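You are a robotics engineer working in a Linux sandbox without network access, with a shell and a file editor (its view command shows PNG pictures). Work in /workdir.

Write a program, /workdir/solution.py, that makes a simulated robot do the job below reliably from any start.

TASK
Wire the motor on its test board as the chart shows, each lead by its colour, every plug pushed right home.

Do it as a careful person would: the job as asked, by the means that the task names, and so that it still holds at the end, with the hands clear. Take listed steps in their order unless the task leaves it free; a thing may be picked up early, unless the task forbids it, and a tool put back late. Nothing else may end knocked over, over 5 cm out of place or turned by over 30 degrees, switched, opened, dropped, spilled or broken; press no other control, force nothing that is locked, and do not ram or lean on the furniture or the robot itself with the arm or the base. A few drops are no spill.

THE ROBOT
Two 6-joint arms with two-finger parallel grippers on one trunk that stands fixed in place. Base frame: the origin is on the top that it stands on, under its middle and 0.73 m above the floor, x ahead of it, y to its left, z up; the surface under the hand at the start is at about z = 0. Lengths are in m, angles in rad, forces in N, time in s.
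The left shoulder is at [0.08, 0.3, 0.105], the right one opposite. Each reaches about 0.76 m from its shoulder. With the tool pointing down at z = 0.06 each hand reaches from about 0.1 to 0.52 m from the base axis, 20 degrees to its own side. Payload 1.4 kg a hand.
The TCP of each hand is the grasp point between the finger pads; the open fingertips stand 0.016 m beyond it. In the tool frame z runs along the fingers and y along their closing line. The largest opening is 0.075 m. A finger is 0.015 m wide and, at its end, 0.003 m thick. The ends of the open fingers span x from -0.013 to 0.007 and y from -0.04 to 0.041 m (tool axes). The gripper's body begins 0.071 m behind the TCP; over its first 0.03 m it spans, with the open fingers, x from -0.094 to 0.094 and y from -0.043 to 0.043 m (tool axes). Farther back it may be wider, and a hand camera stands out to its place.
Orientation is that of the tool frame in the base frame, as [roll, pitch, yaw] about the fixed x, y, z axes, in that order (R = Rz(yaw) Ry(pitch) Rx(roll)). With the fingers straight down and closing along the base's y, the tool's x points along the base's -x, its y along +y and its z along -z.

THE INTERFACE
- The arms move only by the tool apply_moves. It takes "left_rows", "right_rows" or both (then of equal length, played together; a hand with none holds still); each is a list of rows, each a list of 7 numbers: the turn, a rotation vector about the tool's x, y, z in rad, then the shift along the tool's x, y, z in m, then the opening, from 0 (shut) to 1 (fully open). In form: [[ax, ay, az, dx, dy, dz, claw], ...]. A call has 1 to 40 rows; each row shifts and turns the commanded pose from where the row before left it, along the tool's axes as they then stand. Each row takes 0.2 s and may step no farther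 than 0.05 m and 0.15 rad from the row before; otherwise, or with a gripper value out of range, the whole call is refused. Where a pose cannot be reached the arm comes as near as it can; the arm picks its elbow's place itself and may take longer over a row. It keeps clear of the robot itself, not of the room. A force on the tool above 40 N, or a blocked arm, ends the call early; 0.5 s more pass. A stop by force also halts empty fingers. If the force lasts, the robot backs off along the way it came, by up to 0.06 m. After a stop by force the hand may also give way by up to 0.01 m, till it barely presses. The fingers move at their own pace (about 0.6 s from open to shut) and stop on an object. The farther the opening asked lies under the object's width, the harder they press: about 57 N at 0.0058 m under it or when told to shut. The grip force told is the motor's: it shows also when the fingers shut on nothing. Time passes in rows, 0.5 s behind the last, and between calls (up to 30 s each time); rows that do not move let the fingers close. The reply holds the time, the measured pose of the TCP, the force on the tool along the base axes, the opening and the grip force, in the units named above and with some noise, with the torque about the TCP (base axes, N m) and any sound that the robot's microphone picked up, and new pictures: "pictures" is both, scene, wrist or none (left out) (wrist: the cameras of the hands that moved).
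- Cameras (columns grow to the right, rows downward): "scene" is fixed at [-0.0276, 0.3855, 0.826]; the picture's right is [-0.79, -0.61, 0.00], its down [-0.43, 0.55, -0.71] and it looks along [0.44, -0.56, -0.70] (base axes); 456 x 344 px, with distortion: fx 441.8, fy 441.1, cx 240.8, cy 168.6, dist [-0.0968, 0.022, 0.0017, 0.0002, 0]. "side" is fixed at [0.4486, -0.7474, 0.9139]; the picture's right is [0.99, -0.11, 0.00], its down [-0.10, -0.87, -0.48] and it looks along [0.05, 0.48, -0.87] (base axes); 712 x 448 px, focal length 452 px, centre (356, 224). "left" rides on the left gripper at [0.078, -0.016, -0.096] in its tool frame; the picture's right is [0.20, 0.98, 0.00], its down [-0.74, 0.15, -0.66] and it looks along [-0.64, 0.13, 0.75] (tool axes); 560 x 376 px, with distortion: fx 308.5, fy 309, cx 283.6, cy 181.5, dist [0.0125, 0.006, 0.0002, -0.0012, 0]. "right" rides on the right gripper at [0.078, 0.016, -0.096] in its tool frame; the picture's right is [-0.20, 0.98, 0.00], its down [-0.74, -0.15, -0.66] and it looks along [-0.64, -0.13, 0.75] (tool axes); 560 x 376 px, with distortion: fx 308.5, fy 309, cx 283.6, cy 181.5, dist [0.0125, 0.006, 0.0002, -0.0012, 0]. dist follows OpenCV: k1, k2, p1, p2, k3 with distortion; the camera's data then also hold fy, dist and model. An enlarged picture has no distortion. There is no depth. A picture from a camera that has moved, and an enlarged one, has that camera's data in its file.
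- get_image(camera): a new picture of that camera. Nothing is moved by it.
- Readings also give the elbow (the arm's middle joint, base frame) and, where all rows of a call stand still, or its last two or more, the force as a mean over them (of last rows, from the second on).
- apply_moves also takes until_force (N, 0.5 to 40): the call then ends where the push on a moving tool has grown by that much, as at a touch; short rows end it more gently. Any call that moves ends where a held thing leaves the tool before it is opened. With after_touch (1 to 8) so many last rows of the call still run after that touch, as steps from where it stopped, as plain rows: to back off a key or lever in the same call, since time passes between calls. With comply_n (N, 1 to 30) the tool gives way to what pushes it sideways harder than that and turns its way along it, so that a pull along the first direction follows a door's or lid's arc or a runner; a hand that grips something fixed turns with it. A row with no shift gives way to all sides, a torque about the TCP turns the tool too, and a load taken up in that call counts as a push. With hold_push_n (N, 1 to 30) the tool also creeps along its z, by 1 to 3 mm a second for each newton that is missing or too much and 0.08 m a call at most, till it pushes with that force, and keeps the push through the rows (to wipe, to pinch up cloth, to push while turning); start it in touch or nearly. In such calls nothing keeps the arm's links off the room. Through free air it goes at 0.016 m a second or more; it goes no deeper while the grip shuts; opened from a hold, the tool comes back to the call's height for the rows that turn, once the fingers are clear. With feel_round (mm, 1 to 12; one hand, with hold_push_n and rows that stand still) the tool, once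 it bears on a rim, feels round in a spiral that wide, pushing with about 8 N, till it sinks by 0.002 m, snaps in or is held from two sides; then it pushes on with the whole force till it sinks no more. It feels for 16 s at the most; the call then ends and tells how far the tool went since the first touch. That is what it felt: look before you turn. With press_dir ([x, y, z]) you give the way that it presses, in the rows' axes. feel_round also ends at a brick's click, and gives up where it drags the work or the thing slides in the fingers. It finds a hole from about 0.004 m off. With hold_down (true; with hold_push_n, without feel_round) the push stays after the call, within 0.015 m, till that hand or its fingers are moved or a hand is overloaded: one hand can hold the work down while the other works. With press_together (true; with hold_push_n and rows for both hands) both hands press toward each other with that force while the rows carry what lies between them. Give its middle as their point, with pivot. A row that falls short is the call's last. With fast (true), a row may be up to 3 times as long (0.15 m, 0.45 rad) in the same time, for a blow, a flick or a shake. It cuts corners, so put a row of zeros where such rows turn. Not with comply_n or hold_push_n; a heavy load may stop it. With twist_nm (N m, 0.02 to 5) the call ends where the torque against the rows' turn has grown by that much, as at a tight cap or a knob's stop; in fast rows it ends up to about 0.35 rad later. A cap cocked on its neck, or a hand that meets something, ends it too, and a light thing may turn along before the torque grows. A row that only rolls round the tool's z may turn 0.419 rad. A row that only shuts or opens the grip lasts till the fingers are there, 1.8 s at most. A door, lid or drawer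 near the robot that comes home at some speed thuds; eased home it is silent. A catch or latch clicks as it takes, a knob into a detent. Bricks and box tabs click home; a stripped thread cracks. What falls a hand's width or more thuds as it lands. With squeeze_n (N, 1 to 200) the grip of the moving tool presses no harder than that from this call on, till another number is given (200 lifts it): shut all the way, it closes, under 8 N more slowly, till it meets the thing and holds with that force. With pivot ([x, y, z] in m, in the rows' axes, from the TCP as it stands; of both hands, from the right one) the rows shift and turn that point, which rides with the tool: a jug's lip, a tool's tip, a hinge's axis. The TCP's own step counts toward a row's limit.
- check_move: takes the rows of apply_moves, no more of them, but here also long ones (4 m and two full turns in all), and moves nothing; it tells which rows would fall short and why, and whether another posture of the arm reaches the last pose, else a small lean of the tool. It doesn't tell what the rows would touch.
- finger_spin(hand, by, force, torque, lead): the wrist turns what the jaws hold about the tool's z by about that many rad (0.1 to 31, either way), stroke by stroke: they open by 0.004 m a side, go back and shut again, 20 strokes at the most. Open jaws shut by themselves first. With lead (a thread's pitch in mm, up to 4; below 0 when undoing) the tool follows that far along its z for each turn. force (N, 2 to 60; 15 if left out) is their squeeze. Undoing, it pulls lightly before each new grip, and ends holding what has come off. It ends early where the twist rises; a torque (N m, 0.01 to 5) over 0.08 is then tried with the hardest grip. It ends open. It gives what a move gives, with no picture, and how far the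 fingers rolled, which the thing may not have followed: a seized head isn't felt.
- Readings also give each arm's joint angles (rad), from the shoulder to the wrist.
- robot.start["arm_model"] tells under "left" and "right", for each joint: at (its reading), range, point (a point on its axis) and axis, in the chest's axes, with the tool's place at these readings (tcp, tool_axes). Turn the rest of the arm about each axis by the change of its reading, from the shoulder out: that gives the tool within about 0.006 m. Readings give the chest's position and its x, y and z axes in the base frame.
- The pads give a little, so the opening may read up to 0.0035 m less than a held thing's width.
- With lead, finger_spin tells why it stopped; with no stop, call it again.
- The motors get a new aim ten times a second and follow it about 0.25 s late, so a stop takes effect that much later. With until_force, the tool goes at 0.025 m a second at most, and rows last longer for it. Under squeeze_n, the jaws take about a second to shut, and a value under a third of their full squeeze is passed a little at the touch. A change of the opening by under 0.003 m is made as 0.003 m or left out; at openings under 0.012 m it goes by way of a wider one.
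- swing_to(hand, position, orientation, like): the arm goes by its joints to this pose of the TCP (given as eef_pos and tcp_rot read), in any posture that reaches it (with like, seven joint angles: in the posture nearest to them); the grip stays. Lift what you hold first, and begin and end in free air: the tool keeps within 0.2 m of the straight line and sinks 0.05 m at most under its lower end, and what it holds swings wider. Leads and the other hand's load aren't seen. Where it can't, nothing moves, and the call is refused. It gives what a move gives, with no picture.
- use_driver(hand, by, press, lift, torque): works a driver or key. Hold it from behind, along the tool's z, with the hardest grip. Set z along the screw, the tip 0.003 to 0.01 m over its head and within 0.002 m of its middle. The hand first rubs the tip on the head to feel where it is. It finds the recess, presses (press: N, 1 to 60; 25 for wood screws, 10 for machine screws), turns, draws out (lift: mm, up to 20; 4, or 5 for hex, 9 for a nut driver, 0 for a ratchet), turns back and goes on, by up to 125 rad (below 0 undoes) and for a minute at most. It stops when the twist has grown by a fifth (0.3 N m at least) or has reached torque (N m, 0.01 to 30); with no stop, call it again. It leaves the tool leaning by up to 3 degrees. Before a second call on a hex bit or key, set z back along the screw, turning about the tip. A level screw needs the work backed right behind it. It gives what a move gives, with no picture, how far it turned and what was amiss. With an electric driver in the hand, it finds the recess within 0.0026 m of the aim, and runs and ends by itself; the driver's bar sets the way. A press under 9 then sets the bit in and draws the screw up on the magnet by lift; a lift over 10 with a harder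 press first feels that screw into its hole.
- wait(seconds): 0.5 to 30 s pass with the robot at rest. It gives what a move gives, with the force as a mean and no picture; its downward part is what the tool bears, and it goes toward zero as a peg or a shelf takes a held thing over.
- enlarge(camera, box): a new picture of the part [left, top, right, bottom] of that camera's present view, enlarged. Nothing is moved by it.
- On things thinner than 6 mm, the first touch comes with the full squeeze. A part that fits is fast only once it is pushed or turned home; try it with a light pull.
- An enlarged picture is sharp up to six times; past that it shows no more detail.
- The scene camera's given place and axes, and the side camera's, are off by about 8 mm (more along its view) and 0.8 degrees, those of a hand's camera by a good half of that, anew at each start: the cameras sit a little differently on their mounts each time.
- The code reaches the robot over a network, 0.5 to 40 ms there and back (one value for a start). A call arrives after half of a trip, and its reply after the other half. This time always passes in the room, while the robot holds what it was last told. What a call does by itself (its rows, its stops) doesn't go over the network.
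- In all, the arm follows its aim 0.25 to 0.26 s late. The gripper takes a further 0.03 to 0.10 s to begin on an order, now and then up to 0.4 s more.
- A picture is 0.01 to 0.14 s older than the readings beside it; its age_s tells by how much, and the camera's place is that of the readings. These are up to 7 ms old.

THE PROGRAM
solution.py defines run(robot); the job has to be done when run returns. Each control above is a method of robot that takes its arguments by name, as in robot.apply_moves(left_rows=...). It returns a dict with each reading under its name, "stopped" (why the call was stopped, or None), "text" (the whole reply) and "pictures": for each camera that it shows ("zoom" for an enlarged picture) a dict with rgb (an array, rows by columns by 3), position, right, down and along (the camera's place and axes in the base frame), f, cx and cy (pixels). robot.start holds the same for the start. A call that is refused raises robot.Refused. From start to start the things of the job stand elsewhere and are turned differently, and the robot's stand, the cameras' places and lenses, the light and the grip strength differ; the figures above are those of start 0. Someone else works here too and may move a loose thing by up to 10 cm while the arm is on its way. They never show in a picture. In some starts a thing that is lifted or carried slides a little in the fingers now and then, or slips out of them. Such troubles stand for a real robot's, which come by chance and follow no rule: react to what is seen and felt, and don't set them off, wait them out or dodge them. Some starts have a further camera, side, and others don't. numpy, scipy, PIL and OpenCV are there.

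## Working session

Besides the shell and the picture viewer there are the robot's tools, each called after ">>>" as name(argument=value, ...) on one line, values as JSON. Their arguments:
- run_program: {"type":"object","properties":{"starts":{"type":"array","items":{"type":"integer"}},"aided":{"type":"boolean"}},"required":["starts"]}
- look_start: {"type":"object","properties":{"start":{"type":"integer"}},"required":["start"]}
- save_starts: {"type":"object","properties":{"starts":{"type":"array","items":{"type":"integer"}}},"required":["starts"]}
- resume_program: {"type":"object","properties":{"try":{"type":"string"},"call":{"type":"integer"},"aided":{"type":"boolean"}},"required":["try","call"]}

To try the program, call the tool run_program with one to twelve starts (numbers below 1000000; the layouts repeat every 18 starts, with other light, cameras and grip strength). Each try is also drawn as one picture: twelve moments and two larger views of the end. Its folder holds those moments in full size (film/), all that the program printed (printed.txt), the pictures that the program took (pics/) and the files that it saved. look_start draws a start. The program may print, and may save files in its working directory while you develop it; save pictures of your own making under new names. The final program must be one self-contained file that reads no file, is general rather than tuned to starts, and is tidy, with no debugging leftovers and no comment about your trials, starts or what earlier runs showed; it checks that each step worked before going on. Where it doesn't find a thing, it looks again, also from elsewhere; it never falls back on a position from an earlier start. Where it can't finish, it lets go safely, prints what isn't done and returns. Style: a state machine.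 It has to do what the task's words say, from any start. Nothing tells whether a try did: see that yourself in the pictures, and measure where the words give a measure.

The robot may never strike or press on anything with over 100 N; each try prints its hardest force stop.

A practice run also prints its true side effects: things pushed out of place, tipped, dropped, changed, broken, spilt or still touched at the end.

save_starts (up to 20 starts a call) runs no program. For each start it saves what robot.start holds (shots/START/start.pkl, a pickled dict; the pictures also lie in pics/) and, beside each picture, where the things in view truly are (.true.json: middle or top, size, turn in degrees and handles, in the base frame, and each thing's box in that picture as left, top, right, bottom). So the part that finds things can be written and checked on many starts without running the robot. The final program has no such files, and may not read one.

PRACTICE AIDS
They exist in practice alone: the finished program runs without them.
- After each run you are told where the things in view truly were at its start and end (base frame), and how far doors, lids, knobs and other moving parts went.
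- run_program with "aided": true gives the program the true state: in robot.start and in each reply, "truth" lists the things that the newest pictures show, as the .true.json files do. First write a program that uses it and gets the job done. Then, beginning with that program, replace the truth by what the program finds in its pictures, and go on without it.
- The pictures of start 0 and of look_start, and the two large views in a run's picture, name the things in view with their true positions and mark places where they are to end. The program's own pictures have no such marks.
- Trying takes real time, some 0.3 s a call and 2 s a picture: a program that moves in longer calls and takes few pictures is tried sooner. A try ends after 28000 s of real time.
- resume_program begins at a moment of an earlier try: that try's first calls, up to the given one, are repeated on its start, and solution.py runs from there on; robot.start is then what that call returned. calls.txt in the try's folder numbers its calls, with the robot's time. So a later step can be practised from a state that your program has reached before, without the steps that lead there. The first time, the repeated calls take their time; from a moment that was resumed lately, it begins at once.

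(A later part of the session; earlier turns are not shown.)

```bash
cd /workdir; sed -n 1,430p s/i_job.py
```

```text
# ------------------------------------------------------------------ the job
HOIST, TRAILING, PROUD, SURE = .54, .23, .0015, 1.48
ROUND, ROUNDS, REARINGS = 8, 3, 3
IN_HAND = np.array([.012, 0, .022])


class Job:
    """The state machine. Each state is a method that returns the next one, or raises Trouble."""

    def __init__(self, robot):
        self.robot = robot
        self.arms = [Arm(robot, hand) for hand in ('left', 'right')]
        self.arm = self.worker = self.B = self.C = self.wiring = self.held = self.anchor = self.landed = None
        self.calibrated, self.views, self.seated, self.eyes = [], [], {}, []
        self.loose, self.tries = {colour: [] for colour in COLOURS}, dict.fromkeys(COLOURS, 0)
        self.paid_out, self.jammed = {colour: [] for colour in COLOURS}, {name: [] for name in SOCKETS}
        self.looks, self.presses = dict.fromkeys(SOCKETS, 0), dict.fromkeys(SOCKETS, 0)
        self.setbacks, self.socket, self.proud, self.shaken = 0, None, set(), False
        self.fixtures = [post(np.eye(4), (.02, 0), .032, 1.), post(np.eye(4), (.02, 0), .05, .03)]
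        self.fixtures += [cube(picture['position'], .07) for name, picture in robot.start['pictures'].items() if name in ('scene', 'side')]

    # ---- what stands in the room
    def other(self):
        return self.arms[self.arm is self.arms[0]]

    def standing(self):
        return [post(self.B, SOCKETS[name], BODY_RADIUS, .09) for name in self.seated if name != self.socket]

    def cables(self, height=.16):
        """Where the cables of the seated plugs may be; the loop of a whole lead falls toward the motor."""
        zones = []
        for colour in COLOURS:
            ends = np.array([SOCKETS[name] for name in self.seated if self.seated[name] == colour])
            if len(ends):
                (x0, y0), (x1, y1) = ends.min(0), ends.max(0)
                zones.append(solid(self.B, (x0, x1, y0, .07 if len(ends) > 1 else y1), height, rounding=.008))
        return np.reshape(zones, (-1, 16))

    def solids(self, cables=0., arm=None):
        """All that the moving arm must keep clear of, with the cables up to a height; or the `arm`, once the other has made way."""
        other = self.arms[(arm or self.arm) is self.arms[0]]
        chart = [solid(self.B, (-.28, .28, .125, .45), .28)] if self.C is None else chart_solids(self.C)
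        limbs = [] if other is self.arm else [cube(ball[:3], ball[3]) for ball in other.balls(other.q, FULL_GAP)[0][::-2]]
        return np.array([*self.fixtures, post(np.eye(4), other.base, BASE_RADIUS, BASE_TOP), *board_solids(self.B), *chart, *limbs,
                         *self.standing(), *(self.cables(cables) if cables else [])])

    def clutter(self):
        """The solids together with the loose plugs."""
        return np.array([*self.solids(), *(plug_solid(plug) for plugs in self.loose.values() for plug in plugs)])

    def hole(self, name):
        return ap(self.B, [*SOCKETS[name], TOP])

    def farness(self, name):
        """How far a socket lies toward the end of the board that is away from the working arm, where plugs are best reared."""
        return -np.sign(ap(inv(self.B), self.worker.base)[0]) * SOCKETS[name][0]

    def ends(self, colour):
        return sorted(self.wiring[colour], key=self.farness, reverse=True)

    def leads(self):
        """The leads in their turn: those at the far end last, and at each end the back row first, where no loop is in the way yet."""
        return sorted(self.wiring, key=lambda colour: (sum(map(self.farness, self.wiring[colour])) > 0,
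                                                       -sum(SOCKETS[name][1] for name in self.wiring[colour])))

    def plugging(self, arm, held, name):
        return plan_plugging(arm, held, self.hole(name), self.solids(arm=arm), self.cables(), self.jammed[name])

    def best_hold(self, *names):
        """The arm and the hold on a plug that suit these sockets best."""
        def cost(arm, angle):
            costs = [sum(self.plugging(arm, held_plug(angle + slip), name)[0] for name in names) for slip in rad([0, -2, 4, 8])]
            return (costs[0] + np.minimum(costs[1:], 5 * len(names)).sum()) / 4 + 3 * abs(angle - WORK_ANGLE) + 6 * (arm is not self.worker)

        options = [(cost(arm, angle), arm, angle) for arm in self.arms for angle in rad(np.arange(-3, 48, 4))]
        least, arm, angle = min(options, key=lambda option: option[0])
        P('  hold', names, arm.hand, round(deg(angle)), round(least, 2))  #D
        if least == np.inf:
            raise Trouble(f'no hand reaches {" and ".join(names)}')
        return arm, held_plug(angle)

    # ---- moving
    def travel(self, q, floor=.02, pace=1., rest=3):
        """Go to joint angles by a clear way. A plug whose lead is fast at its other end stays within the cable's reach."""
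        if q is None:
            raise Trouble('a place is out of reach')
        arm, leash = self.arm, (self.anchor, LEAD_REACH) if self.held and self.anchor is not None else None
        arm.follow(arm.route(q, self.solids(.14), floor=floor, leash=leash), pace=pace, rest=rest)

    def swing_over(self, goal):
        """Carry a plug over the fast end of its lead in a wide arc, so that the cable is drawn out of the board's gaps and lifted."""
        arm, start = self.arm, self.arm.T[:3, 3]
        if self.anchor is None or np.linalg.norm((goal - start)[:2]) < .16:
            return
        if not self.upright:
            start = self.anchor + (LEAD_REACH - .01) * unit((start - self.anchor) * [1, 1, 0])
        for t in (0, .15, .4, .7):
            stops = (self.over(start + t * (goal - start), height) for height in np.arange(.38, .09, -.02))
            q = next((q for q in stops if q is not None and np.linalg.norm(arm.pose(q)[:3, 3] - self.anchor) < LEAD_REACH - .008 * (t == 0)), None)
            if q is not None and arm.room(q, self.solids(.14)) > .01:
                self.travel(q, pace=.7, rest=0)

    def come_over(self, T):
        """Go above the pose T, as high over the cables as the arm can reach."""
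        out = unit((T[:3, 3] - self.arm.base) * [1, 1, 0])
        poses = [shifted(T, height * UP + away * out) for height in (.085, .06, .04, .02) for away in (0, .02, -.02)]
        self.travel(next((q for q in map(self.arm.reach, poses) if q is not None), None), floor=.04, pace=.7)

    def shift(self, by, pace=.5, rest=3):
        self.arm.follow(self.arm.line(shifted(self.arm.T, by)), pace=pace, rest=rest)

    def over(self, at, height):
        """Joint angles that have the hand over a place, leaning no more than it must."""
        out = (at - self.arm.base) * [1, 1, 0]
        at = self.arm.base + unit(out) * np.clip(np.linalg.norm(out), .2 + .2 * height, .62 - .2 * height) + height * UP
        return self.arm.lean(frame(attitude(bearing(-out), 0), at))

    def hold(self, plug):
        self.held = plug
        self.arm.load = np.zeros((0, 4)) if plug is None else plug_balls(plug)

    def grips(self):
        return self.arm.gap == 0 and .008 < self.arm.span < .0135

    def let_go(self):
        self.arm.grip(OPEN_TO_PASS)
        self.hold(None)
        self.shift(.05 * unit(3 * UP - self.arm.T[:3, 2]))

    def park(self):
        """Draw the arm in and turn it to its own side; less far if that is toward the walls of the corner that the table stands in."""
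        arm = self.arm
        walls = np.array([solid(self.B, (-2, 2, .36, 2), 2.), solid(self.B, (.76, 2, -2, 2), 2.)])
        places = np.array([(.6, -.55, .35, 1., 0, 0), (.3, -.7, .35, 1.2, 0, 0), (.15, -.85, .35, 1.25, 0, 0)]) * [np.sign(arm.base[1]), 1, 1, 1, 1, 1]
        q = next((q for q in places if arm.room(q, walls) > .02), places[-1])
        self.travel(np.r_[arm.q[0], q[1:]], rest=0)
        self.travel(q)

    def use(self, arm):
        """Make this the moving arm, after the other one has been put out of its way."""
        if arm is not self.arm:
            self.arm = self.arms[arm is self.arms[0]]
            self.park()
            self.arm = arm
        if arm not in self.calibrated:
            self.calibrate()

    # ---- seeing
    def screens(self):
        return board_solids(self.B) + chart_solids(self.C)

    def face(self, sight):
        """Bring the hand's camera where it has the best sight, from elsewhere than lately; tells whether that could be done."""
        self.arm.gap = .015
        q = sight.vantage(self.arm, self.solids(.16), self.eyes)
        if q is not None:
            self.eyes.append(ap(self.arm.pose(q), self.arm.mount[:3, 3]))
            self.travel(q, floor=.06)
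        return q is not None

    def calibrate(self):
        """Look at the board from many sides, and learn from that how the arm's readings err."""
        arm, start, rng, sights, views = self.arm, self.B, np.random.default_rng(0), [], []
        arm.gap = FULL_GAP
        while len(sights) < 8:
            if len(views) > 24:
                raise Trouble('the board is not seen well enough')
            solids, wary, options = self.solids(.16), len(sights) < 2, []
            for _ in range(600):
                target = ap(self.B, [rng.uniform(-.1, .12), rng.uniform(-.1, -.03), TOP])
                q = arm.reach(camera_pose(arm, target, bearing(arm.base - target) + rng.uniform(-1.7, 1.7), rng.uniform(0, .7),
                                          rng.uniform(.28 if wary else .19, .42)), .1)
                if q is not None and arm.room(q, solids, floor=.08) > (.03 if wary else .02):
                    novelty = min([np.linalg.norm((q - read) * [2, 1, 1, 1, 2, 1]) for read, _ in views] + [9])
                    options.append((novelty - .4 * np.linalg.norm(q - arm.q), q))
            if not options:
                raise Trouble('no place to look at the board from')
            arm.follow(arm.route(max(options, key=lambda option: option[0])[1], solids, .03 if wary else .015, .06), rest=4)
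            view = arm.look()
            views.append((arm.read, view))
            CB = match_discs(view, inv(view.T) @ self.B, .06 if len(sights) < 3 else .025)
            if CB is not None:
                CB, covariance, rims = fit_edges(view, CB, .01)
                if (rims > .6).sum() >= 3:
                    sights.append((arm.read, view, CB, covariance))
                    self.B, misfit, tips = calibrate(arm, sights, start, .002 if self.calibrated else .015)
        P('cal', arm.hand, len(views), round(misfit, 2), tips, deg(arm.offset), self.B[:2, 3], deg(bearing(self.B[:, 0])))  #D
        for read, view in views:
            view.T = arm.pose(read + arm.error(read + arm.offset)) @ arm.mount
            self.views.append(view)
        if self.calibrated:
            self.B = start
        self.calibrated.append(arm)

    def survey(self):
        """Bring the places of the loose plugs up to date from a new picture; returns those of the lead in work that it shows."""
        view, seen = self.arm.look(), {}
        supports, screens = np.array(board_solids(self.B)), np.array(chart_solids(self.C)[:1] + self.standing())
        for colour, known in self.loose.items():
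            count = 2 - list(self.seated.values()).count(colour)
            seen[colour] = [plug for plug in find_loose(view, colour, supports, screens) if plug.score > 1.2][:count] if count else []
            hidden = [plug for plug in known if np.isnan(view.sample(view.pixels(plug.at(np.array([[0, MIDDLE]]))))).any()
                      and all(np.linalg.norm(plug.tip - other.tip) > .015 for other in seen[colour])]
            self.loose[colour] = (seen[colour] + hidden)[:count]
        import sys; keep(sys._getframe(1).f_code.co_name.replace('refine', 'near'), self, loose={c: [(p.tip, p.axis, p.score) for p in ps] for c, ps in seen.items()})  #D
        return seen[self.colour]

    def refine(self, within):
        """Find the plug that is to be picked again, now from close by and `within` a distance of its place; None if it is not seen."""
        def moved(plug):
            return np.linalg.norm(plug.at(MIDDLE) - self.plug.at(MIDDLE))

        seen = min((plug for plug in self.survey() if moved(plug) < within), key=moved, default=None)
        likely = seen and (seen.score > SURE or seen.axis @ self.plug.axis > .7 and moved(seen) < .02)
        for rough in filter(None, (seen, self.plug) if likely else (self.plug, seen)):
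            at = ap(inv(self.arm.T), rough.at(.027))
            fit = self.arm.sees(at) and fit_loose(self.arm.look(at, .11), self.colour, rough)
            P('  lying', rough is seen, (rough.at(MIDDLE) - self.plug.at(MIDDLE)) * 1000, round(deg(wrap(bearing(rough.axis) - bearing(self.plug.axis)))), round(rough.score, 2), 'fit', *([(fit.at(MIDDLE) - rough.at(MIDDLE)) * 1000, deg([wrap(bearing(fit.axis) - bearing(rough.axis)), fit.axis[2]]), round(fit.score, 2)] if fit else [None]))  #D
            keep('lying', self, rough=(rough.tip, rough.axis), fit=((fit or rough).tip, (fit or rough).axis))  #D
            if fit:
                return fit
        return seen if likely and seen.score > 1.6 - .1 * self.setbacks else None

    def look_in_hand(self):
        if not self.grips():
            raise Trouble('the plug is gone from the fingers')
        return self.arm.look(IN_HAND, .1)

    def measure_held(self, *views):
        """Find the plug between the fingers; the views since it last moved there count together."""
        mount = self.arm.mount
        plug = find_held(views, mount, self.colour, self.held, rad(np.arange(-15, 26, 5)))
        P('  held', plug.tip * 1000, deg([grip_angle(plug), plug.axis[1]]), round(plug.score, 2)); keep('held', self, held=(plug.tip, plug.axis), before=(self.held.tip, self.held.axis), views=[slim(v) for v in views[:-1]])  #D
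        joint = self.held_views and find_held([*self.held_views[:2], *views], mount, self.colour, self.held, [])
        if joint: P('  joint', joint.tip * 1000, deg([grip_angle(joint), joint.axis[1]]), round(joint.score, 2))  #D
        if joint and joint.score > plug.score - .08:
            plug, self.held_views = joint, [*self.held_views, *views]
        else:
            self.held_views = list(views)
        if plug.score < .6:
            raise Trouble('the plug in the hand is not seen')
        self.hold(plug)

    def board_here(self, least=.9):
        """The board's pose as the hand's camera has it now, and how much of each socket's rim is seen."""
        view = self.arm.look()
        CB, _, rims = fit_edges(view, inv(view.T) @ self.B, .004)
        if (rims > .6).sum() < 2:
            moved = match_discs(view, inv(view.T) @ self.B, .02)
            if moved is not None:
                CB, _, rims = max((CB, _, rims), fit_edges(view, moved, .004), key=lambda fit: fit[2].sum())
        keep('board', self, CB=CB)  #D
        if rims[rims > .25].sum() < least:
            raise Trouble('the sockets are not seen')
        P('  board', (ap(view.T @ CB, [*SOCKETS[self.socket or 'E'], TOP]) - self.hole(self.socket or 'E')) * 1000, deg(logr((view.T @ CB @ inv(self.B))[:3, :3])), ' '.join(f'{r * 10:.0f}' for r in rims))  #D
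        return view.T @ CB, dict(zip(SOCKETS, rims))

    def standing_out(self, board, name):
        """How far the plug in a socket stands out of it; None if that is not to be seen from here."""
        home = Plug(ap(board, [*SOCKETS[name], TOP - PIN_LENGTH]), -board[:3, 2])
        at = ap(inv(self.arm.T), home.at(MIDDLE))
        if not self.arm.sees(at):
            return None
        out, score = fit_standing(self.arm.look(at), self.seated[name], home)
        P('  out', name, round(out * 1000, 1), round(score, 2)); keep('seated', self, home=(home.tip, home.axis), fit=(home.at(out), home.axis), name=name)  #D
        return out if score > .45 else None

    # ---- the states: getting ready
    def find_board(self):
        cameras = [name for name in ('scene', 'side') if name in self.robot.start['pictures']]
        camera = cameras[self.setbacks % len(cameras)]
        self.B = search_board(View(self.robot.get_image(camera=camera)['pictures'][camera]))[1]
        self.worker = min(self.arms, key=lambda arm: np.linalg.norm(arm.base - self.B[:3, 3]))
        self.use(self.worker)
        return self.read_chart

    def read_chart(self):
        """Find the chart in the pictures taken so far, and look at it till its lines are plain."""
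        self.C, views = search_chart(self.views, self.B)[1], []
        for _ in range(6):
            face = self.C @ CHART_FACE
            self.face(Sight(ap(face, grid(-.18, .19, .08, .25, .04, .01).reshape(-1, 3)), board_solids(self.B), .36, 0, face[:3, 2]))
            views.append(self.arm.look())
            score, self.C = search_chart(self.views + views, self.B)
            self.wiring = read_chart(views[-3:], self.C) or read_chart(self.views + views, self.C)
            P('chart', round(score, 2), ap(self.C, [0, .0965, 0]), deg(bearing(self.C[:, 0])), self.wiring, read_chart(views, self.C) is not None)  #D
            REC.append(dict(tag='chart', views=[slim(v) for v in views], B=self.B))  #D
            if self.wiring:
                self.setbacks = 0
                return self.choose
        raise Trouble('the chart is not read')

    def locate(self):
        """See whether the board still stands where it did."""
        self.shaken = False
        self.use(self.worker)
        for slack in (.025, .05, .08):
            self.face(Sight(ap(self.B, HOLES), self.screens(), .3))
            view = self.arm.look()
            guesses = [inv(view.T) @ self.B, match_discs(view, inv(view.T) @ self.B, slack)]
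            CB, _, rims = max((fit_edges(view, CB, .01) for CB in guesses if CB is not None), key=lambda fit: fit[2].sum())
            B = view.T @ CB
            P('  located', (B - self.B)[:3, 3] * 1000, round(deg(bearing((inv(self.B) @ B)[:, 0])), 1), ' '.join(f'{r * 10:.0f}' for r in rims))  #D
            if (rims > .6).sum() >= 4:
                if np.abs(ap(B, HOLES) - ap(self.B, HOLES))[:, :2].max() > .008:
                    self.B = flat(*B[:2, 3], bearing(B[:, 0]))
                break
        return self.choose

    def take_up(self, colour, socket):
        if socket != self.socket:
            self.setbacks, self.eyes, self.failed = 0, [], []
        self.colour, self.socket = colour, socket
        self.anchor = next((self.hole(name) + .04 * UP for name in self.seated if self.seated[name] == colour and name != socket), None)

    def choose(self):
        """Take up the next thing to be done; a lead that has had many tries waits till the others have had theirs."""
        if self.shaken:
            return self.locate
        for name, colour in self.seated.items():
            if name not in self.wiring[colour] and self.tries[colour] < ROUND * ROUNDS:
                self.tries[colour] += 1
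                self.take_up(colour, name)
                return self.move_over
            if name in self.proud and self.presses[name] < 3:
                self.presses[name] += 1
                self.take_up(colour, name)
                return self.reseat
        todo = [(colour, name) for colour in self.leads() for name in self.ends(colour)
                if name not in self.seated and self.tries[colour] < ROUND * ROUNDS - 1]
        if not todo:
            return self.inspect
        self.take_up(*min(todo, key=lambda item: self.tries[item[0]] // ROUND))
        self.tries[self.colour] += 1
        return self.seek

    # ---- the states: fetching a plug
    def seek(self):
        """Look for a loose plug of the lead, each time where it is the most likely to lie and has not been looked for."""
        self.use(self.worker)
        spots = ap(self.B, grid(-.45, .55, -.3, .3, .025, .12).reshape(-1, 3))
        spots = spots if self.anchor is None else spots[np.linalg.norm((spots - self.anchor)[:, :2], axis=1) < LEAD_REACH + .06]
        sight = Sight(cast(spots, -UP + 0 * spots, np.array(board_solids(self.B))) + .01 * UP, self.screens(), .27)
        for plug in self.loose[self.colour]:
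            sight.weights += 40 * np.exp(-(np.linalg.norm(sight.spots - plug.at(MIDDLE), axis=1) / .08) ** 2)
        doubtful = []
        for _ in range(12):
            seen = self.face(sight) and self.survey()
            sight.weights *= 1 - ramp(sight.quality(self.arm, self.arm.T), 0, .4) * .9
            if seen and seen[0].score < SURE and all(np.linalg.norm(seen[0].tip - plug.tip) > .02 for plug in doubtful):
                seen = self.face(Sight(seen[0].at(np.array([0, .03, .06])) + .004 * UP, self.screens(), .18)) and self.survey()
                doubtful += seen[:1] if seen else []
            if seen and seen[0].score > SURE:
                return self.plan
        if not doubtful:
            raise Trouble(f'no loose {self.colour} plug is seen')
        self.loose[self.colour] = [max(doubtful, key=lambda plug: plug.score)]
        return self.plan

    def beside(self, plug):
        """How far it is from the place where a plug is gripped to the nearest other loose plug's axis, and which way."""
        def moved(other):
            return np.linalg.norm((other.at(MIDDLE) - plug.at(MIDDLE))[:2])

        own = min((other for other in self.loose[self.colour] if moved(other) < .025), key=moved, default=plug)
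        others = [other.at(np.linspace(0, .055, 23)) for plugs in self.loose.values() for other in plugs if other is not own]
        step = min((np.reshape(others, (-1, 3)) - own.at(GRIP_BACK)) * [1, 1, 0], key=np.linalg.norm, default=np.ones(3))
        return np.linalg.norm(step), unit(step)

    def plan(self):
        """Settle which plug is taken, by which arm and how."""
        options = []
        for arm in (self.worker, self.other()):
            for plug in self.loose[self.colour]:
                grasp, cost = plan_grasp(arm, plug, self.solids(arm=arm), self.failed)
                cost += np.interp(self.beside(plug)[0], [.012, .028], [40, 0]) + np.interp(plug.score, [1.2, 1.5], [60, 0])
                options += [(cost + 110 * (arm is not self.worker), arm, plug, grasp)] if grasp else []
            if any(option[0] < 130 for option in options):
                break
        if all(option[0] > 320 for option in options):
            raise Trouble(f'the {self.colour} plug is out of reach')
        _, arm, self.plug, self.grasp = min(options, key=lambda option: option[0])
        P('  plan', arm.hand, ap(inv(self.B), self.plug.at(MIDDLE)), round(deg(bearing(self.B[:3, :3].T @ self.plug.axis))), round(self.plug.score, 2), self.grasp.way, deg([self.grasp.skew, self.grasp.roll, self.grasp.tilt]), round(_))  #D
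        self.use(arm)
        return self.approach

    def approach(self):
        """Go over the plug, till a look from there finds it where it was thought to be."""
        arm = self.arm
        for _ in range(3):
            T = self.grasp.pose(self.plug)
            arm.gap = OPEN_TO_LOOK
            stops = (arm.lean(shifted(T, -back * T[:3, 2])) for back in (.065, .045, .03))
            self.travel(next((q for q in stops if q is not None), None))
            plug = self.refine(.13)
            grasp = plug and plan_grasp(arm, plug, self.solids(), self.failed, self.grasp)[0]
            if not grasp:
                break
            self.plug, self.grasp = plug, grasp
            change = inv(T) @ grasp.pose(plug)
            if np.linalg.norm(change[:3, 3]) < .02 and np.linalg.norm(logr(change[:3, :3])) < rad(25):
                return self.pick
        raise Trouble('the plug is not where it was')

    def pick(self):
        """Grip the lying plug. A finger is aimed between it and a close neighbour, and pushes that aside if it comes down on it."""
        arm, grasp = self.arm, self.grasp
        T = grasp.pose(self.plug)
        arm.follow(arm.line(shifted(T, -.028 * T[:3, 2])), pace=.6, rest=3)
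        plug = self.refine(.015)
        plug = plug if plug and plug.axis @ self.plug.axis > .7 else self.plug
        T, (apart, toward) = grasp.pose(plug), self.beside(plug)
        arm.gap, across = grasp.gap - np.clip(.031 - apart, 0, .008), unit(T[:3, 1] * [1, 1, 0])
        T = shifted(T, -across * (across @ toward) * np.interp(apart, [.012, .023], [.0055, 0]))
        arm.settle(shifted(T, -.014 * T[:3, 2]), GRIP_POINT, .0015, upright=.5)
        arm.follow(arm.line(shifted(T, -.002 * UP), step=.005), push=-2 * UP, pace=.3)
        P('  gap', round(arm.gap, 3), arm.miss(T, GRIP_POINT, 0)[:3] * 1000, round(apart, 3), round((arm.lowest() - plug.at(GRIP_BACK)[2]) * 1000, 1))  #D
        self.failed.append(T)
        if arm.lowest() > plug.at(GRIP_BACK)[2]:
            arm.grip(arm.gap + .02)
            self.shift(.035 * UP)
            raise Trouble('the fingers do not get down to the plug')
        arm.grip(0)
        lying = plug.moved(inv(arm.T))
        P('  grip', arm.span, lying.at(GRIP_BACK) * 1000, round(deg(grip_angle(lying))))  #D
        self.shift(.035 * UP)
        film(self); arm.look(np.array([0, 0, .01]), .12); keep('picked', self)  #D
        if not self.grips():
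```

```bash
cd /workdir; sed -n 431,840p s/i_job.py
```

```text
            raise Trouble('the grip missed the plug')
        self.hold(held_plug(grip_angle(lying), np.clip((lying.tip - GRIP_POINT) @ lying.axis, .03, .044)))
        self.plug, self.upright, self.landed, self.failed = plug, False, None, []
        self.rearings, self.misses = REARINGS * (grasp.square and grasp.way > 0 and arm is self.worker), 0
        self.loose[self.colour] = [other for other in self.loose[self.colour] if np.linalg.norm(other.tip - plug.tip) > .01][:self.anchor is None]
        return self.rear

    def side(self, at):
        """The end of the board, as the sign of its x, that a place is nearer to."""
        return np.sign(ap(inv(self.B), at)[0])

    def landing(self, hole):
        """Where to set a hanging plug down, so that it trails to a free place in good reach, and to a new one if it has had to be redone."""
        self.loose[self.colour] = []
        spots, base = ap(self.B, [self.landed, 1, 1] * grid(.3, .39, -.18, .11, .02, 0).reshape(-1, 3)), self.arm.base
        clutter, lines = self.clutter(), unit(spots - hole)
        ends = hole + TRAILING * lines
        cost = np.maximum(np.linalg.norm(spots - base, axis=1) - .48, 0) + 3 * np.maximum(.24 - np.linalg.norm(ends - base, axis=1), 0)
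        cost += .04 * (lines * unit(ends - base)).sum(1) + sum(.15 * np.exp(-(np.linalg.norm(ends - old, axis=1) / .05) ** 2) for old in self.paid_out[self.colour])
        return spots[(cost - np.minimum(distances(clutter, spots), .1) / 2 - np.minimum(distances(clutter, ends), .08)).argmin()]

    def hoist(self):
        """Lift the lead till it hangs free of the others, and pay it out on the bare table at the end of the board where it is to land."""
        arm, hole = self.arm, self.hole(self.socket) * [1, 1, 0]
        for height in (.15, .3, .42, HOIST):
            self.travel(self.over(self.plug.at(.09), height), pace=.5, rest=0)
        arm.send([], rest=6)
        film(self)  #D
        spot = self.landing(hole)
        line = unit(spot - hole)
        self.travel(self.over(spot, HOIST), pace=.4, rest=5)
        for along, height in ((0, .4), (0, .33), (.05, .29), (.12, .24), (.17, .18)):
            self.travel(self.over(spot - along * line, height), pace=.4, rest=0)
        self.plug = Plug(hole + (TRAILING + MIDDLE) * line, line)
        self.loose[self.colour] = [self.plug]
        self.paid_out[self.colour].append(self.plug.at(MIDDLE))
        P('  spot', ap(inv(self.B), spot)); film(self)  #D
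        return self.hover if self.upright else self.rear

    def handy(self, plug, solids):
        """Whether the working arm has room for a square grip on a plug that comes to rest about like this one."""
        arm, middle = self.worker, plug.at(MIDDLE)
        axes = (heading(bearing(plug.axis) + turn) for turn in rad([0, -20, 20]))
        way = (arm.reach(GRASPS[0].pose(Plug(middle + MIDDLE * axis, axis)), .08) for axis in axes)
        return all(q is not None and arm.room(q, solids, OPEN_TO_LOOK, -.02, False) > .008 for q in way)

    def lay(self):
        """Put the plug down where the working arm can take it well."""
        arm, clutter, way, options = self.arm, self.clutter(), np.sign(grip_angle(self.held)), []
        home = ap(self.B, [.25 * self.side(arm.T[:3, 3]), -.02, 0]) if self.anchor is None else self.anchor
        solids = self.solids(arm=self.worker)
        for at in ap(self.B, grid(-.33, .34, -.24, .1, .03, BODY_RADIUS).reshape(-1, 3)):
            free = distances(clutter, at[None])[0]
            cost = np.linalg.norm(at - home) + 3 * max(.075 - free, 0) + max(ap(inv(self.B), at)[1], 0)
            cost += np.interp(np.linalg.norm(at - self.worker.base), [.15, .27, .38, .6], [.3, 0, 0, .3]) + .3 * np.linalg.norm(at - arm.T[:3, 3])
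            if free < .015 or self.anchor is not None and np.linalg.norm(at - self.anchor) > LEAD_REACH - .03:
                continue
            for turn in rad([0, -30, 30, -60, 60, -80, 80]):
                axis = heading(bearing(self.worker.base - at) + turn)
                plug, bent = Plug(at + MIDDLE * axis, axis), 0 if self.anchor is None else abs(wrap(bearing(axis) - bearing(at - self.anchor)))
                options.append((cost + .03 * abs(turn) + .08 * bent + .25 * (not self.handy(plug, solids)), plug))
        for _, plug in sorted(options, key=lambda option: option[0]):
            for tilt in sorted(range(0, 36, 5), key=lambda tilt: abs(grip_angle(self.held) - way * np.pi / 2 - rad(tilt))):
                pitch = grip_angle(self.held) - way * np.pi / 2 - rad(tilt)
                T = shifted(Grasp(way, 0, 0, tilt).pose(plug), (.002 + abs(np.sin(pitch)) * (GRIP_BACK if way * pitch < 0 else .018)) * UP)
                q = arm.reach(T)
                if q is not None and arm.room(q, self.solids(), OPEN_TO_PASS, -.02, False) > .005:
                    self.swing_over(T[:3, 3])
                    self.travel(arm.lean(shifted(T, .04 * UP)), pace=.6, rest=0)
                    arm.follow(arm.line(T), pace=.4)
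                    self.loose[self.colour].insert(0, plug)
                    self.let_go()
                    P('  laid', ap(inv(self.B), plug.at(MIDDLE)), tilt); film(self)  #D
                    return self.choose
        raise Trouble('no place to lay the plug')

    def rear(self):
        """Turn the plug between the lightly shut fingers, with its tip against the wall of a block."""
        arm, held = self.arm, self.held
        if not self.rearings:
            return self.lay
        best, hold = self.best_hold(self.socket)
        angle = np.clip(grip_angle(hold), rad(16) if self.spares() else -1, WORK_ANGLE) if best is arm else WORK_ANGLE
        angle -= rad(3) * (self.anchor is not None)
        rearing = plan_rearing(arm, held, angle, self.B, self.solids(), self.cables(), self.anchor)
        if not rearing:
            return self.lay
        if self.anchor is None and self.landed is None and self.side(rearing.spot) != self.side(arm.T[:3, 3]):
            self.landed = self.side(rearing.spot)
            return self.hoist
        lean, tilt, toward = rearing.lean, rearing.tilt, rearing.toward
        P('  site', ap(inv(self.B), rearing.spot), round(deg(bearing(self.B[:3, :3].T @ toward))), deg([lean, tilt]))  #D
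        T = rearing.pose(lean, tilt)
        self.swing_over(rearing.spot)
        self.travel(arm.lean(shifted(T, .03 * UP - .016 * toward)), floor=.01, pace=.7, rest=0)
        arm.follow(arm.line(shifted(T, .002 * UP - .01 * toward)), pace=.5)
        if arm.settle(shifted(T, -.01 * toward), held.tip, .002, tries=3) > .02:
            raise Trouble('the hand is held back')
        arm.follow(arm.line(T, step=.004), push=2.5 * toward, point=held.tip, pace=.3)
        rearing.spot = rearing.spot - toward * (arm.miss(T, GRIP_POINT, 0)[:3] @ toward)
        P('  wall', (arm.miss(T, GRIP_POINT, 0)[:3] @ np.c_[toward, UP] * 1000).round(1)); arm.look(IN_HAND, .12); keep('wall', self)  #D
        arm.grip(0, 1)
        push = 3.3
        trace = []  #D
        for _ in range(14):
            if lean < rad(45):
                tilt += np.clip(rearing.last_tilt - tilt, -rad(7), rad(7))
            aim = arm.lean(rearing.pose(max(lean - rad(12), UPRIGHT_ANGLE), tilt), GRIP_POINT)
            if aim is None:
                break
            arm.follow([aim], push=push * toward, point=GRIP_POINT, pace=.3)
            before, lean = lean, np.arcsin(np.clip((rearing.spot - ap(arm.T, GRIP_POINT)) @ toward / rearing.length, -1, 1))
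            trace.append(f'{push:.1f}:{deg(lean):.0f}+{deg(np.arcsin(arm.T[:3, 2] @ -toward)):.0f}/{(ap(arm.T, GRIP_POINT)[2] - rearing.length * np.cos(lean)) * 1000:.0f}')  #D
            if lean + tilt < angle + rad(4):
                break
            push = np.clip(push + np.interp(before - lean, rad([2, 6, 14]), [.7, 0, -1.]), 1.5, 3 / np.cos(min(lean, rad(65))))
        P('  arc', *trace)  #D
        arm.grip(0)
        self.hold(held_plug(angle))
        self.shift(.01 * UP - .03 * toward)
        self.held_views, first = [], self.look_in_hand()
        self.shift(.03 * UP)
        self.measure_held(first, self.look_in_hand())
        if not .028 < (self.held.tip - GRIP_POINT) @ self.held.axis < .047:
            raise Trouble('the plug is not held by its body')
        self.rearings -= 1
        self.upright = grip_angle(self.held) < (rad(40) if self.rearings > 1 else STEEPEST_GRIP)
        if not self.upright:
            return self.rear
        if self.anchor is None and self.landed != self.side(self.hole(self.socket)):
            self.landed = self.side(self.hole(self.socket))
            return self.hoist
        return self.hover

    # ---- the states: plugging it in
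    def hover(self):
        """Bring the plug over its socket, till it sits in the fingers as it was thought to."""
        arm, hole = self.arm, self.hole(self.socket)
        for _ in range(4):
            angle = grip_angle(self.held)
            if angle > STEEPEST_GRIP:
                return self.rear
            cost, self.bearing = self.plugging(arm, self.held, self.socket)
            P('  plugging', arm.hand, round(cost, 2), self.bearing and round(deg(wrap(self.bearing - bearing(arm.base - hole)))))  #D
            if self.bearing is None:
                return self.relay
            self.swing_over(hole)
            self.come_over(plugging_pose(self.held, hole, UP, self.bearing))
            first = self.look_in_hand()
            arm.follow(arm.line(plugging_pose(self.held, hole + .015 * UP, UP, self.bearing), self.held.tip), pace=.5, rest=3)
            self.measure_held(first, self.look_in_hand())
            if abs(grip_angle(self.held) - angle) < rad(6):
                return self.aim
        raise Trouble('the plug keeps turning in the fingers')

    def spares(self):
        return [name for name in SOCKETS if name not in self.seated and name not in self.wiring[self.colour]]

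    def relay(self):
        """The plug is held too much askew for its socket: set it into a spare one, where it can be gripped anew."""
        arm, hold = self.best_hold(self.socket)
        costs = {name: self.plugging(self.arm, self.held, name)[0] + self.plugging(arm, hold, name)[0] +
                 10 * np.linalg.norm(self.hole(name) - self.hole(self.socket)) for name in self.spares()}
        if min(costs.values(), default=np.inf) == np.inf:
            return self.rear if grip_angle(self.held) > grip_angle(hold) else self.lay
        self.socket = min(costs, key=costs.get)
        return self.hover

    def aim(self):
        arm, board = self.arm, self.board_here()[0]
        self.mouth, self.up = ap(board, [*SOCKETS[self.socket], TOP]), board[:3, 2]
        aside = .0013 * heading(2.4 * self.misses) * (self.misses > 1)
        self.goal = plugging_pose(self.held, self.mouth + aside, self.up, self.bearing)
        arm.follow(arm.line(shifted(self.goal, .005 * self.up), self.held.tip, .004), pace=.3)
        miss = arm.settle(shifted(self.goal, .0025 * self.up), self.held.tip, .0008, upright=.3)
        P('  aimed', round(miss * 1000, 1), self.off())  #D
        return self.enter

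    def off(self):  #D
        return (self.arm.miss(self.goal, self.held.tip, 57.3) * [1000, 1000, 1000, 1, 1, 1]).round(1)  #D

    def bear(self, force, rock=0.):
        """Push the held plug along its socket; tells whether it was heard to snap in."""
        return 'snap' in self.arm.push(self.held.tip, -force * self.up, rock)

    def depth(self):
        return (self.mouth - ap(self.arm.T, self.held.tip)) @ self.up

    def enter(self):
        """Set the pin in lightly. If it stands on the rim instead, learn from that touch where its tip is."""
        arm, sunk = self.arm, shifted(self.goal, -.004 * self.up)
        arm.follow(arm.line(sunk, self.held.tip, .003), pace=.2)
        trace = [self.off()[:3]]  #D
        for _ in range(3):
            if self.depth() < .0025:
                arm.settle(sunk, self.held.tip, .0005, upright=.3, tries=1)
                trace.append(self.off()[:3])  #D
        self.bear(5)
        trace.append(self.off()[:3])  #D
        if .0025 < self.depth() < .0065:
            self.bear(8, .02)
        P('  entry', *trace, 'N', self.off())  #D
        if self.depth() > .0065:
            self.misses = 0
            return self.press
        self.misses, self.held_views, angle = self.misses + 1, [], grip_angle(self.held)
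        self.bear(1.5)
        first, board = self.look_in_hand(), inv(arm.T) @ self.board_here()[0]
        self.shift(.015 * self.up, .3)
        self.measure_held(first, self.look_in_hand())
        mouth, up, eye = ap(board, [*SOCKETS[self.socket], TOP]), board[:3, 2], arm.mount[:3, 3]
        tip = eye + (self.held.tip - eye) * ((mouth - eye) @ up) / ((self.held.tip - eye) @ up)
        P('  MISS', (self.held.tip - mouth) * 1000, (tip - mouth) * 1000)  #D
        if self.misses > 5:
            raise Trouble('the pin does not find the socket')
        if abs(grip_angle(self.held) - angle) > rad(5):
            return self.hover
        if np.linalg.norm(tip - self.held.tip) < .003 and np.linalg.norm(tip - mouth) > .002:
            self.hold(Plug(tip, self.held.axis))
        return self.aim

    def press(self):
        """Push harder by steps, rocking the plug if it sticks, till one step after the snap or till the robot ends the push."""
        snapped = False
        trace = []  #D
        try:
            for force, rock in ((9, 0), (11.5, 0), (14, 0), (16.5, 0), (18, .025), (20, .04), (23, .04), (26, .05)):
                before, snapped = snapped, self.bear(force, rock * (not snapped)) or snapped
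                trace.append(f'{force}:{self.off()[2]}/{self.arm.reply[self.arm.hand + "_contact_force"][2]}' + '*' * snapped)  #D
                if before:
                    break
        except Stopped:
            P('  STOPPED')  #D
            snapped = self.depth() > .0065
        P('  press', *trace, self.off())  #D
        self.bear(2)
        if not snapped: self.arm.look(IN_HAND, .1); keep('wall', self)  #D
        if snapped or self.socket in self.seated:
            return self.release
        self.withdraw()
        self.jammed[self.socket].append(self.bearing)
        if len(self.jammed[self.socket]) % 4 == 0:
            raise Trouble('the plug does not snap in')
        self.held_views = []
        return self.hover

    def release(self):
        name = self.socket
        if name not in self.seated:
            self.seated[name] = self.colour
            self.loose[self.colour] = self.loose[self.colour][:self.anchor is None]
        self.looks[name] = 0
        self.proud.discard(name)
        self.let_go()
        self.judge(name, *self.board_here(0))
        film(self)  #D
        self.shift(.05 * UP, rest=0)
        return self.choose

    # ---- the states: checking and putting right
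    def judge(self, name, board, rims):
        """Take note of a plug that stands proud or is gone; tells whether the picture shows how things are."""
        out = self.standing_out(board, name)
        if out is None and rims[name] > .85:
            del self.seated[name]
        elif out is not None and out > PROUD:
            self.proud.add(name)
        return out is not None or name not in self.seated

    def inspect(self):
        """Look the plugs over once more, since a dragged cable may have lifted one."""
        names = [name for name in SOCKETS if name in self.seated and self.looks[name] < 3]
        if not names:
            return self.finish
        self.use(self.worker)
        self.socket = None
        names = [name for name in names if np.linalg.norm(self.hole(name) - self.hole(names[0])) < .095]
        for name in names:
            self.looks[name] += 1
        self.face(Sight(np.array([self.hole(name) + .015 * UP for name in names]), self.screens(), .19, .8))
        sight = self.board_here(0)
        for name in names:
            if self.judge(name, *sight):
                self.looks[name] = 3
        return self.choose

    def regrip(self, back, *later):
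        """Take hold of the plug that stands in the socket, so far `back` from its tip and in a way that suits the `later` sockets too."""
        name = self.socket
        arm, held = self.best_hold(name, *later)
        held = held_plug(grip_angle(held), back)
        self.use(arm)
        self.bearing, arm.gap = self.plugging(arm, held, name)[1], OPEN_TO_PASS + .004
        if self.bearing is None:
            raise Trouble('the other arm is in the way')
        T = plugging_pose(held, self.hole(name), UP, self.bearing)
        self.come_over(T)
        arm.follow(arm.line(shifted(T, .025 * UP)), pace=.5, rest=3)
        board = self.board_here(0)[0]
        out = self.standing_out(board, name)
        self.mouth, self.up = ap(board, [*SOCKETS[name], TOP]), board[:3, 2]
        self.goal = plugging_pose(held, self.mouth, self.up, self.bearing)
        T = shifted(self.goal, ((out or 0) - PIN_LENGTH) * self.up)
        arm.follow(arm.line(T), pace=.4)
        arm.settle(T, GRIP_POINT, .0015, tries=4)
        arm.grip(0)
        P('  regripped', arm.span, (arm.miss(T, GRIP_POINT, 57.3) * [1000, 1000, 1000, 1, 1, 1]).round(1)); film(self)  #D
        if not self.grips():
            if out is None:
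                del self.seated[name]
            raise Trouble('the grip missed the plug')
        self.held_views, self.upright, self.rearings, self.misses = [], True, 0, 0
        self.hold(held)

    def reseat(self):
        self.regrip(GRIP_BACK)
        return self.press

    def move_over(self):
        """Take a plug out of the spare socket, to put it into its own."""
        name = next(name for name in self.ends(self.colour) if name not in self.seated)
        self.regrip(DEEP_GRIP, name)
        self.withdraw()
        self.socket = name
        return self.hover

    def withdraw(self):
        """Pull the held plug, harder by steps, till its pin is clear of the socket."""
        for force in range(3, 25, 2):
            self.bear(-force, .03 * (force > 12))
            P('  pull', force, self.off(), self.arm.span)  #D
            if self.depth() < .002:
                break
        clear = self.depth() < .002 and self.grips()
        self.bear(0)
        if not clear:
            self.seated[self.socket] = self.colour
            self.proud.add(self.socket)
            raise Trouble('the plug is not drawn')
        self.seated.pop(self.socket, None)
        self.arm.follow(self.arm.line(shifted(self.goal, .015 * self.up), self.held.tip), pace=.4, rest=0)
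        self.shift(.06 * UP, rest=0)

    def unplug(self):
        """Draw the lead's first plug again, so that the lead can be paid out afresh."""
        self.socket = next(name for name in self.seated if self.seated[name] == self.colour)
        self.regrip(DEEP_GRIP)
        self.withdraw()
        self.anchor, self.landed, self.setbacks = None, self.side(self.mouth), 0
        self.plug = self.held.moved(self.arm.T)
        return self.hoist

    def drop(self):
        self.let_go()
        if self.socket in self.seated:
            self.judge(self.socket, *self.board_here(0))
        return self.choose

    def finish(self):
        if self.arm is not None:
            self.park()
        film(self, .3)  #D
        return None

    def recover(self, state, why):
        """The state that follows when one has had trouble."""
        self.setbacks += 1
        if state == self.finish:
            return None
        if self.wiring is None:
            return self.find_board if self.setbacks < 3 else self.finish
        self.shaken |= state in (self.rear, self.hover, self.aim, self.enter, self.reseat, self.move_over, self.unplug)
        self.shaken |= isinstance(why, Stopped) and state != self.locate
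        if self.held and self.grips() and self.socket not in self.seated and state not in (self.lay, self.drop):
            return self.lay
        if self.arm.gap == 0:
            return self.drop
        if self.anchor is not None and state in (self.seek, self.plan, self.approach, self.pick) and self.setbacks % 3 == 0:
            return self.unplug
        return self.choose

    def report(self):
        if self.wiring is None:
            print('Not done: the board or the chart was not made out, so nothing is wired.')
        for colour, names in (self.wiring or {}).items():
            for name in names:
                if self.seated.get(name) != colour:
                    print(f'Not done: the {colour} lead is not plugged into {name}.')
                elif name in self.proud:
                    print(f'Not done: the {colour} plug in {name} is not right home.')


def run(robot):
    job = Job(robot)
    state = job.find_board
    while state:
        P(state.__name__, getattr(job, 'colour', ''), getattr(job, 'socket', ''), 'call', robot.calls)  #D
        try:
            state = state()
        except Exception as why:
            P('TROUBLE', why if isinstance(why, Trouble) else traceback.format_exc()); film(job)  #D
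            TROUBLES.append(why)  #D
            if len(TROUBLES) > STOP: return  #D
            state = job.recover(state, why)
        if robot.calls > LIMIT: return  #D
    job.report()
```

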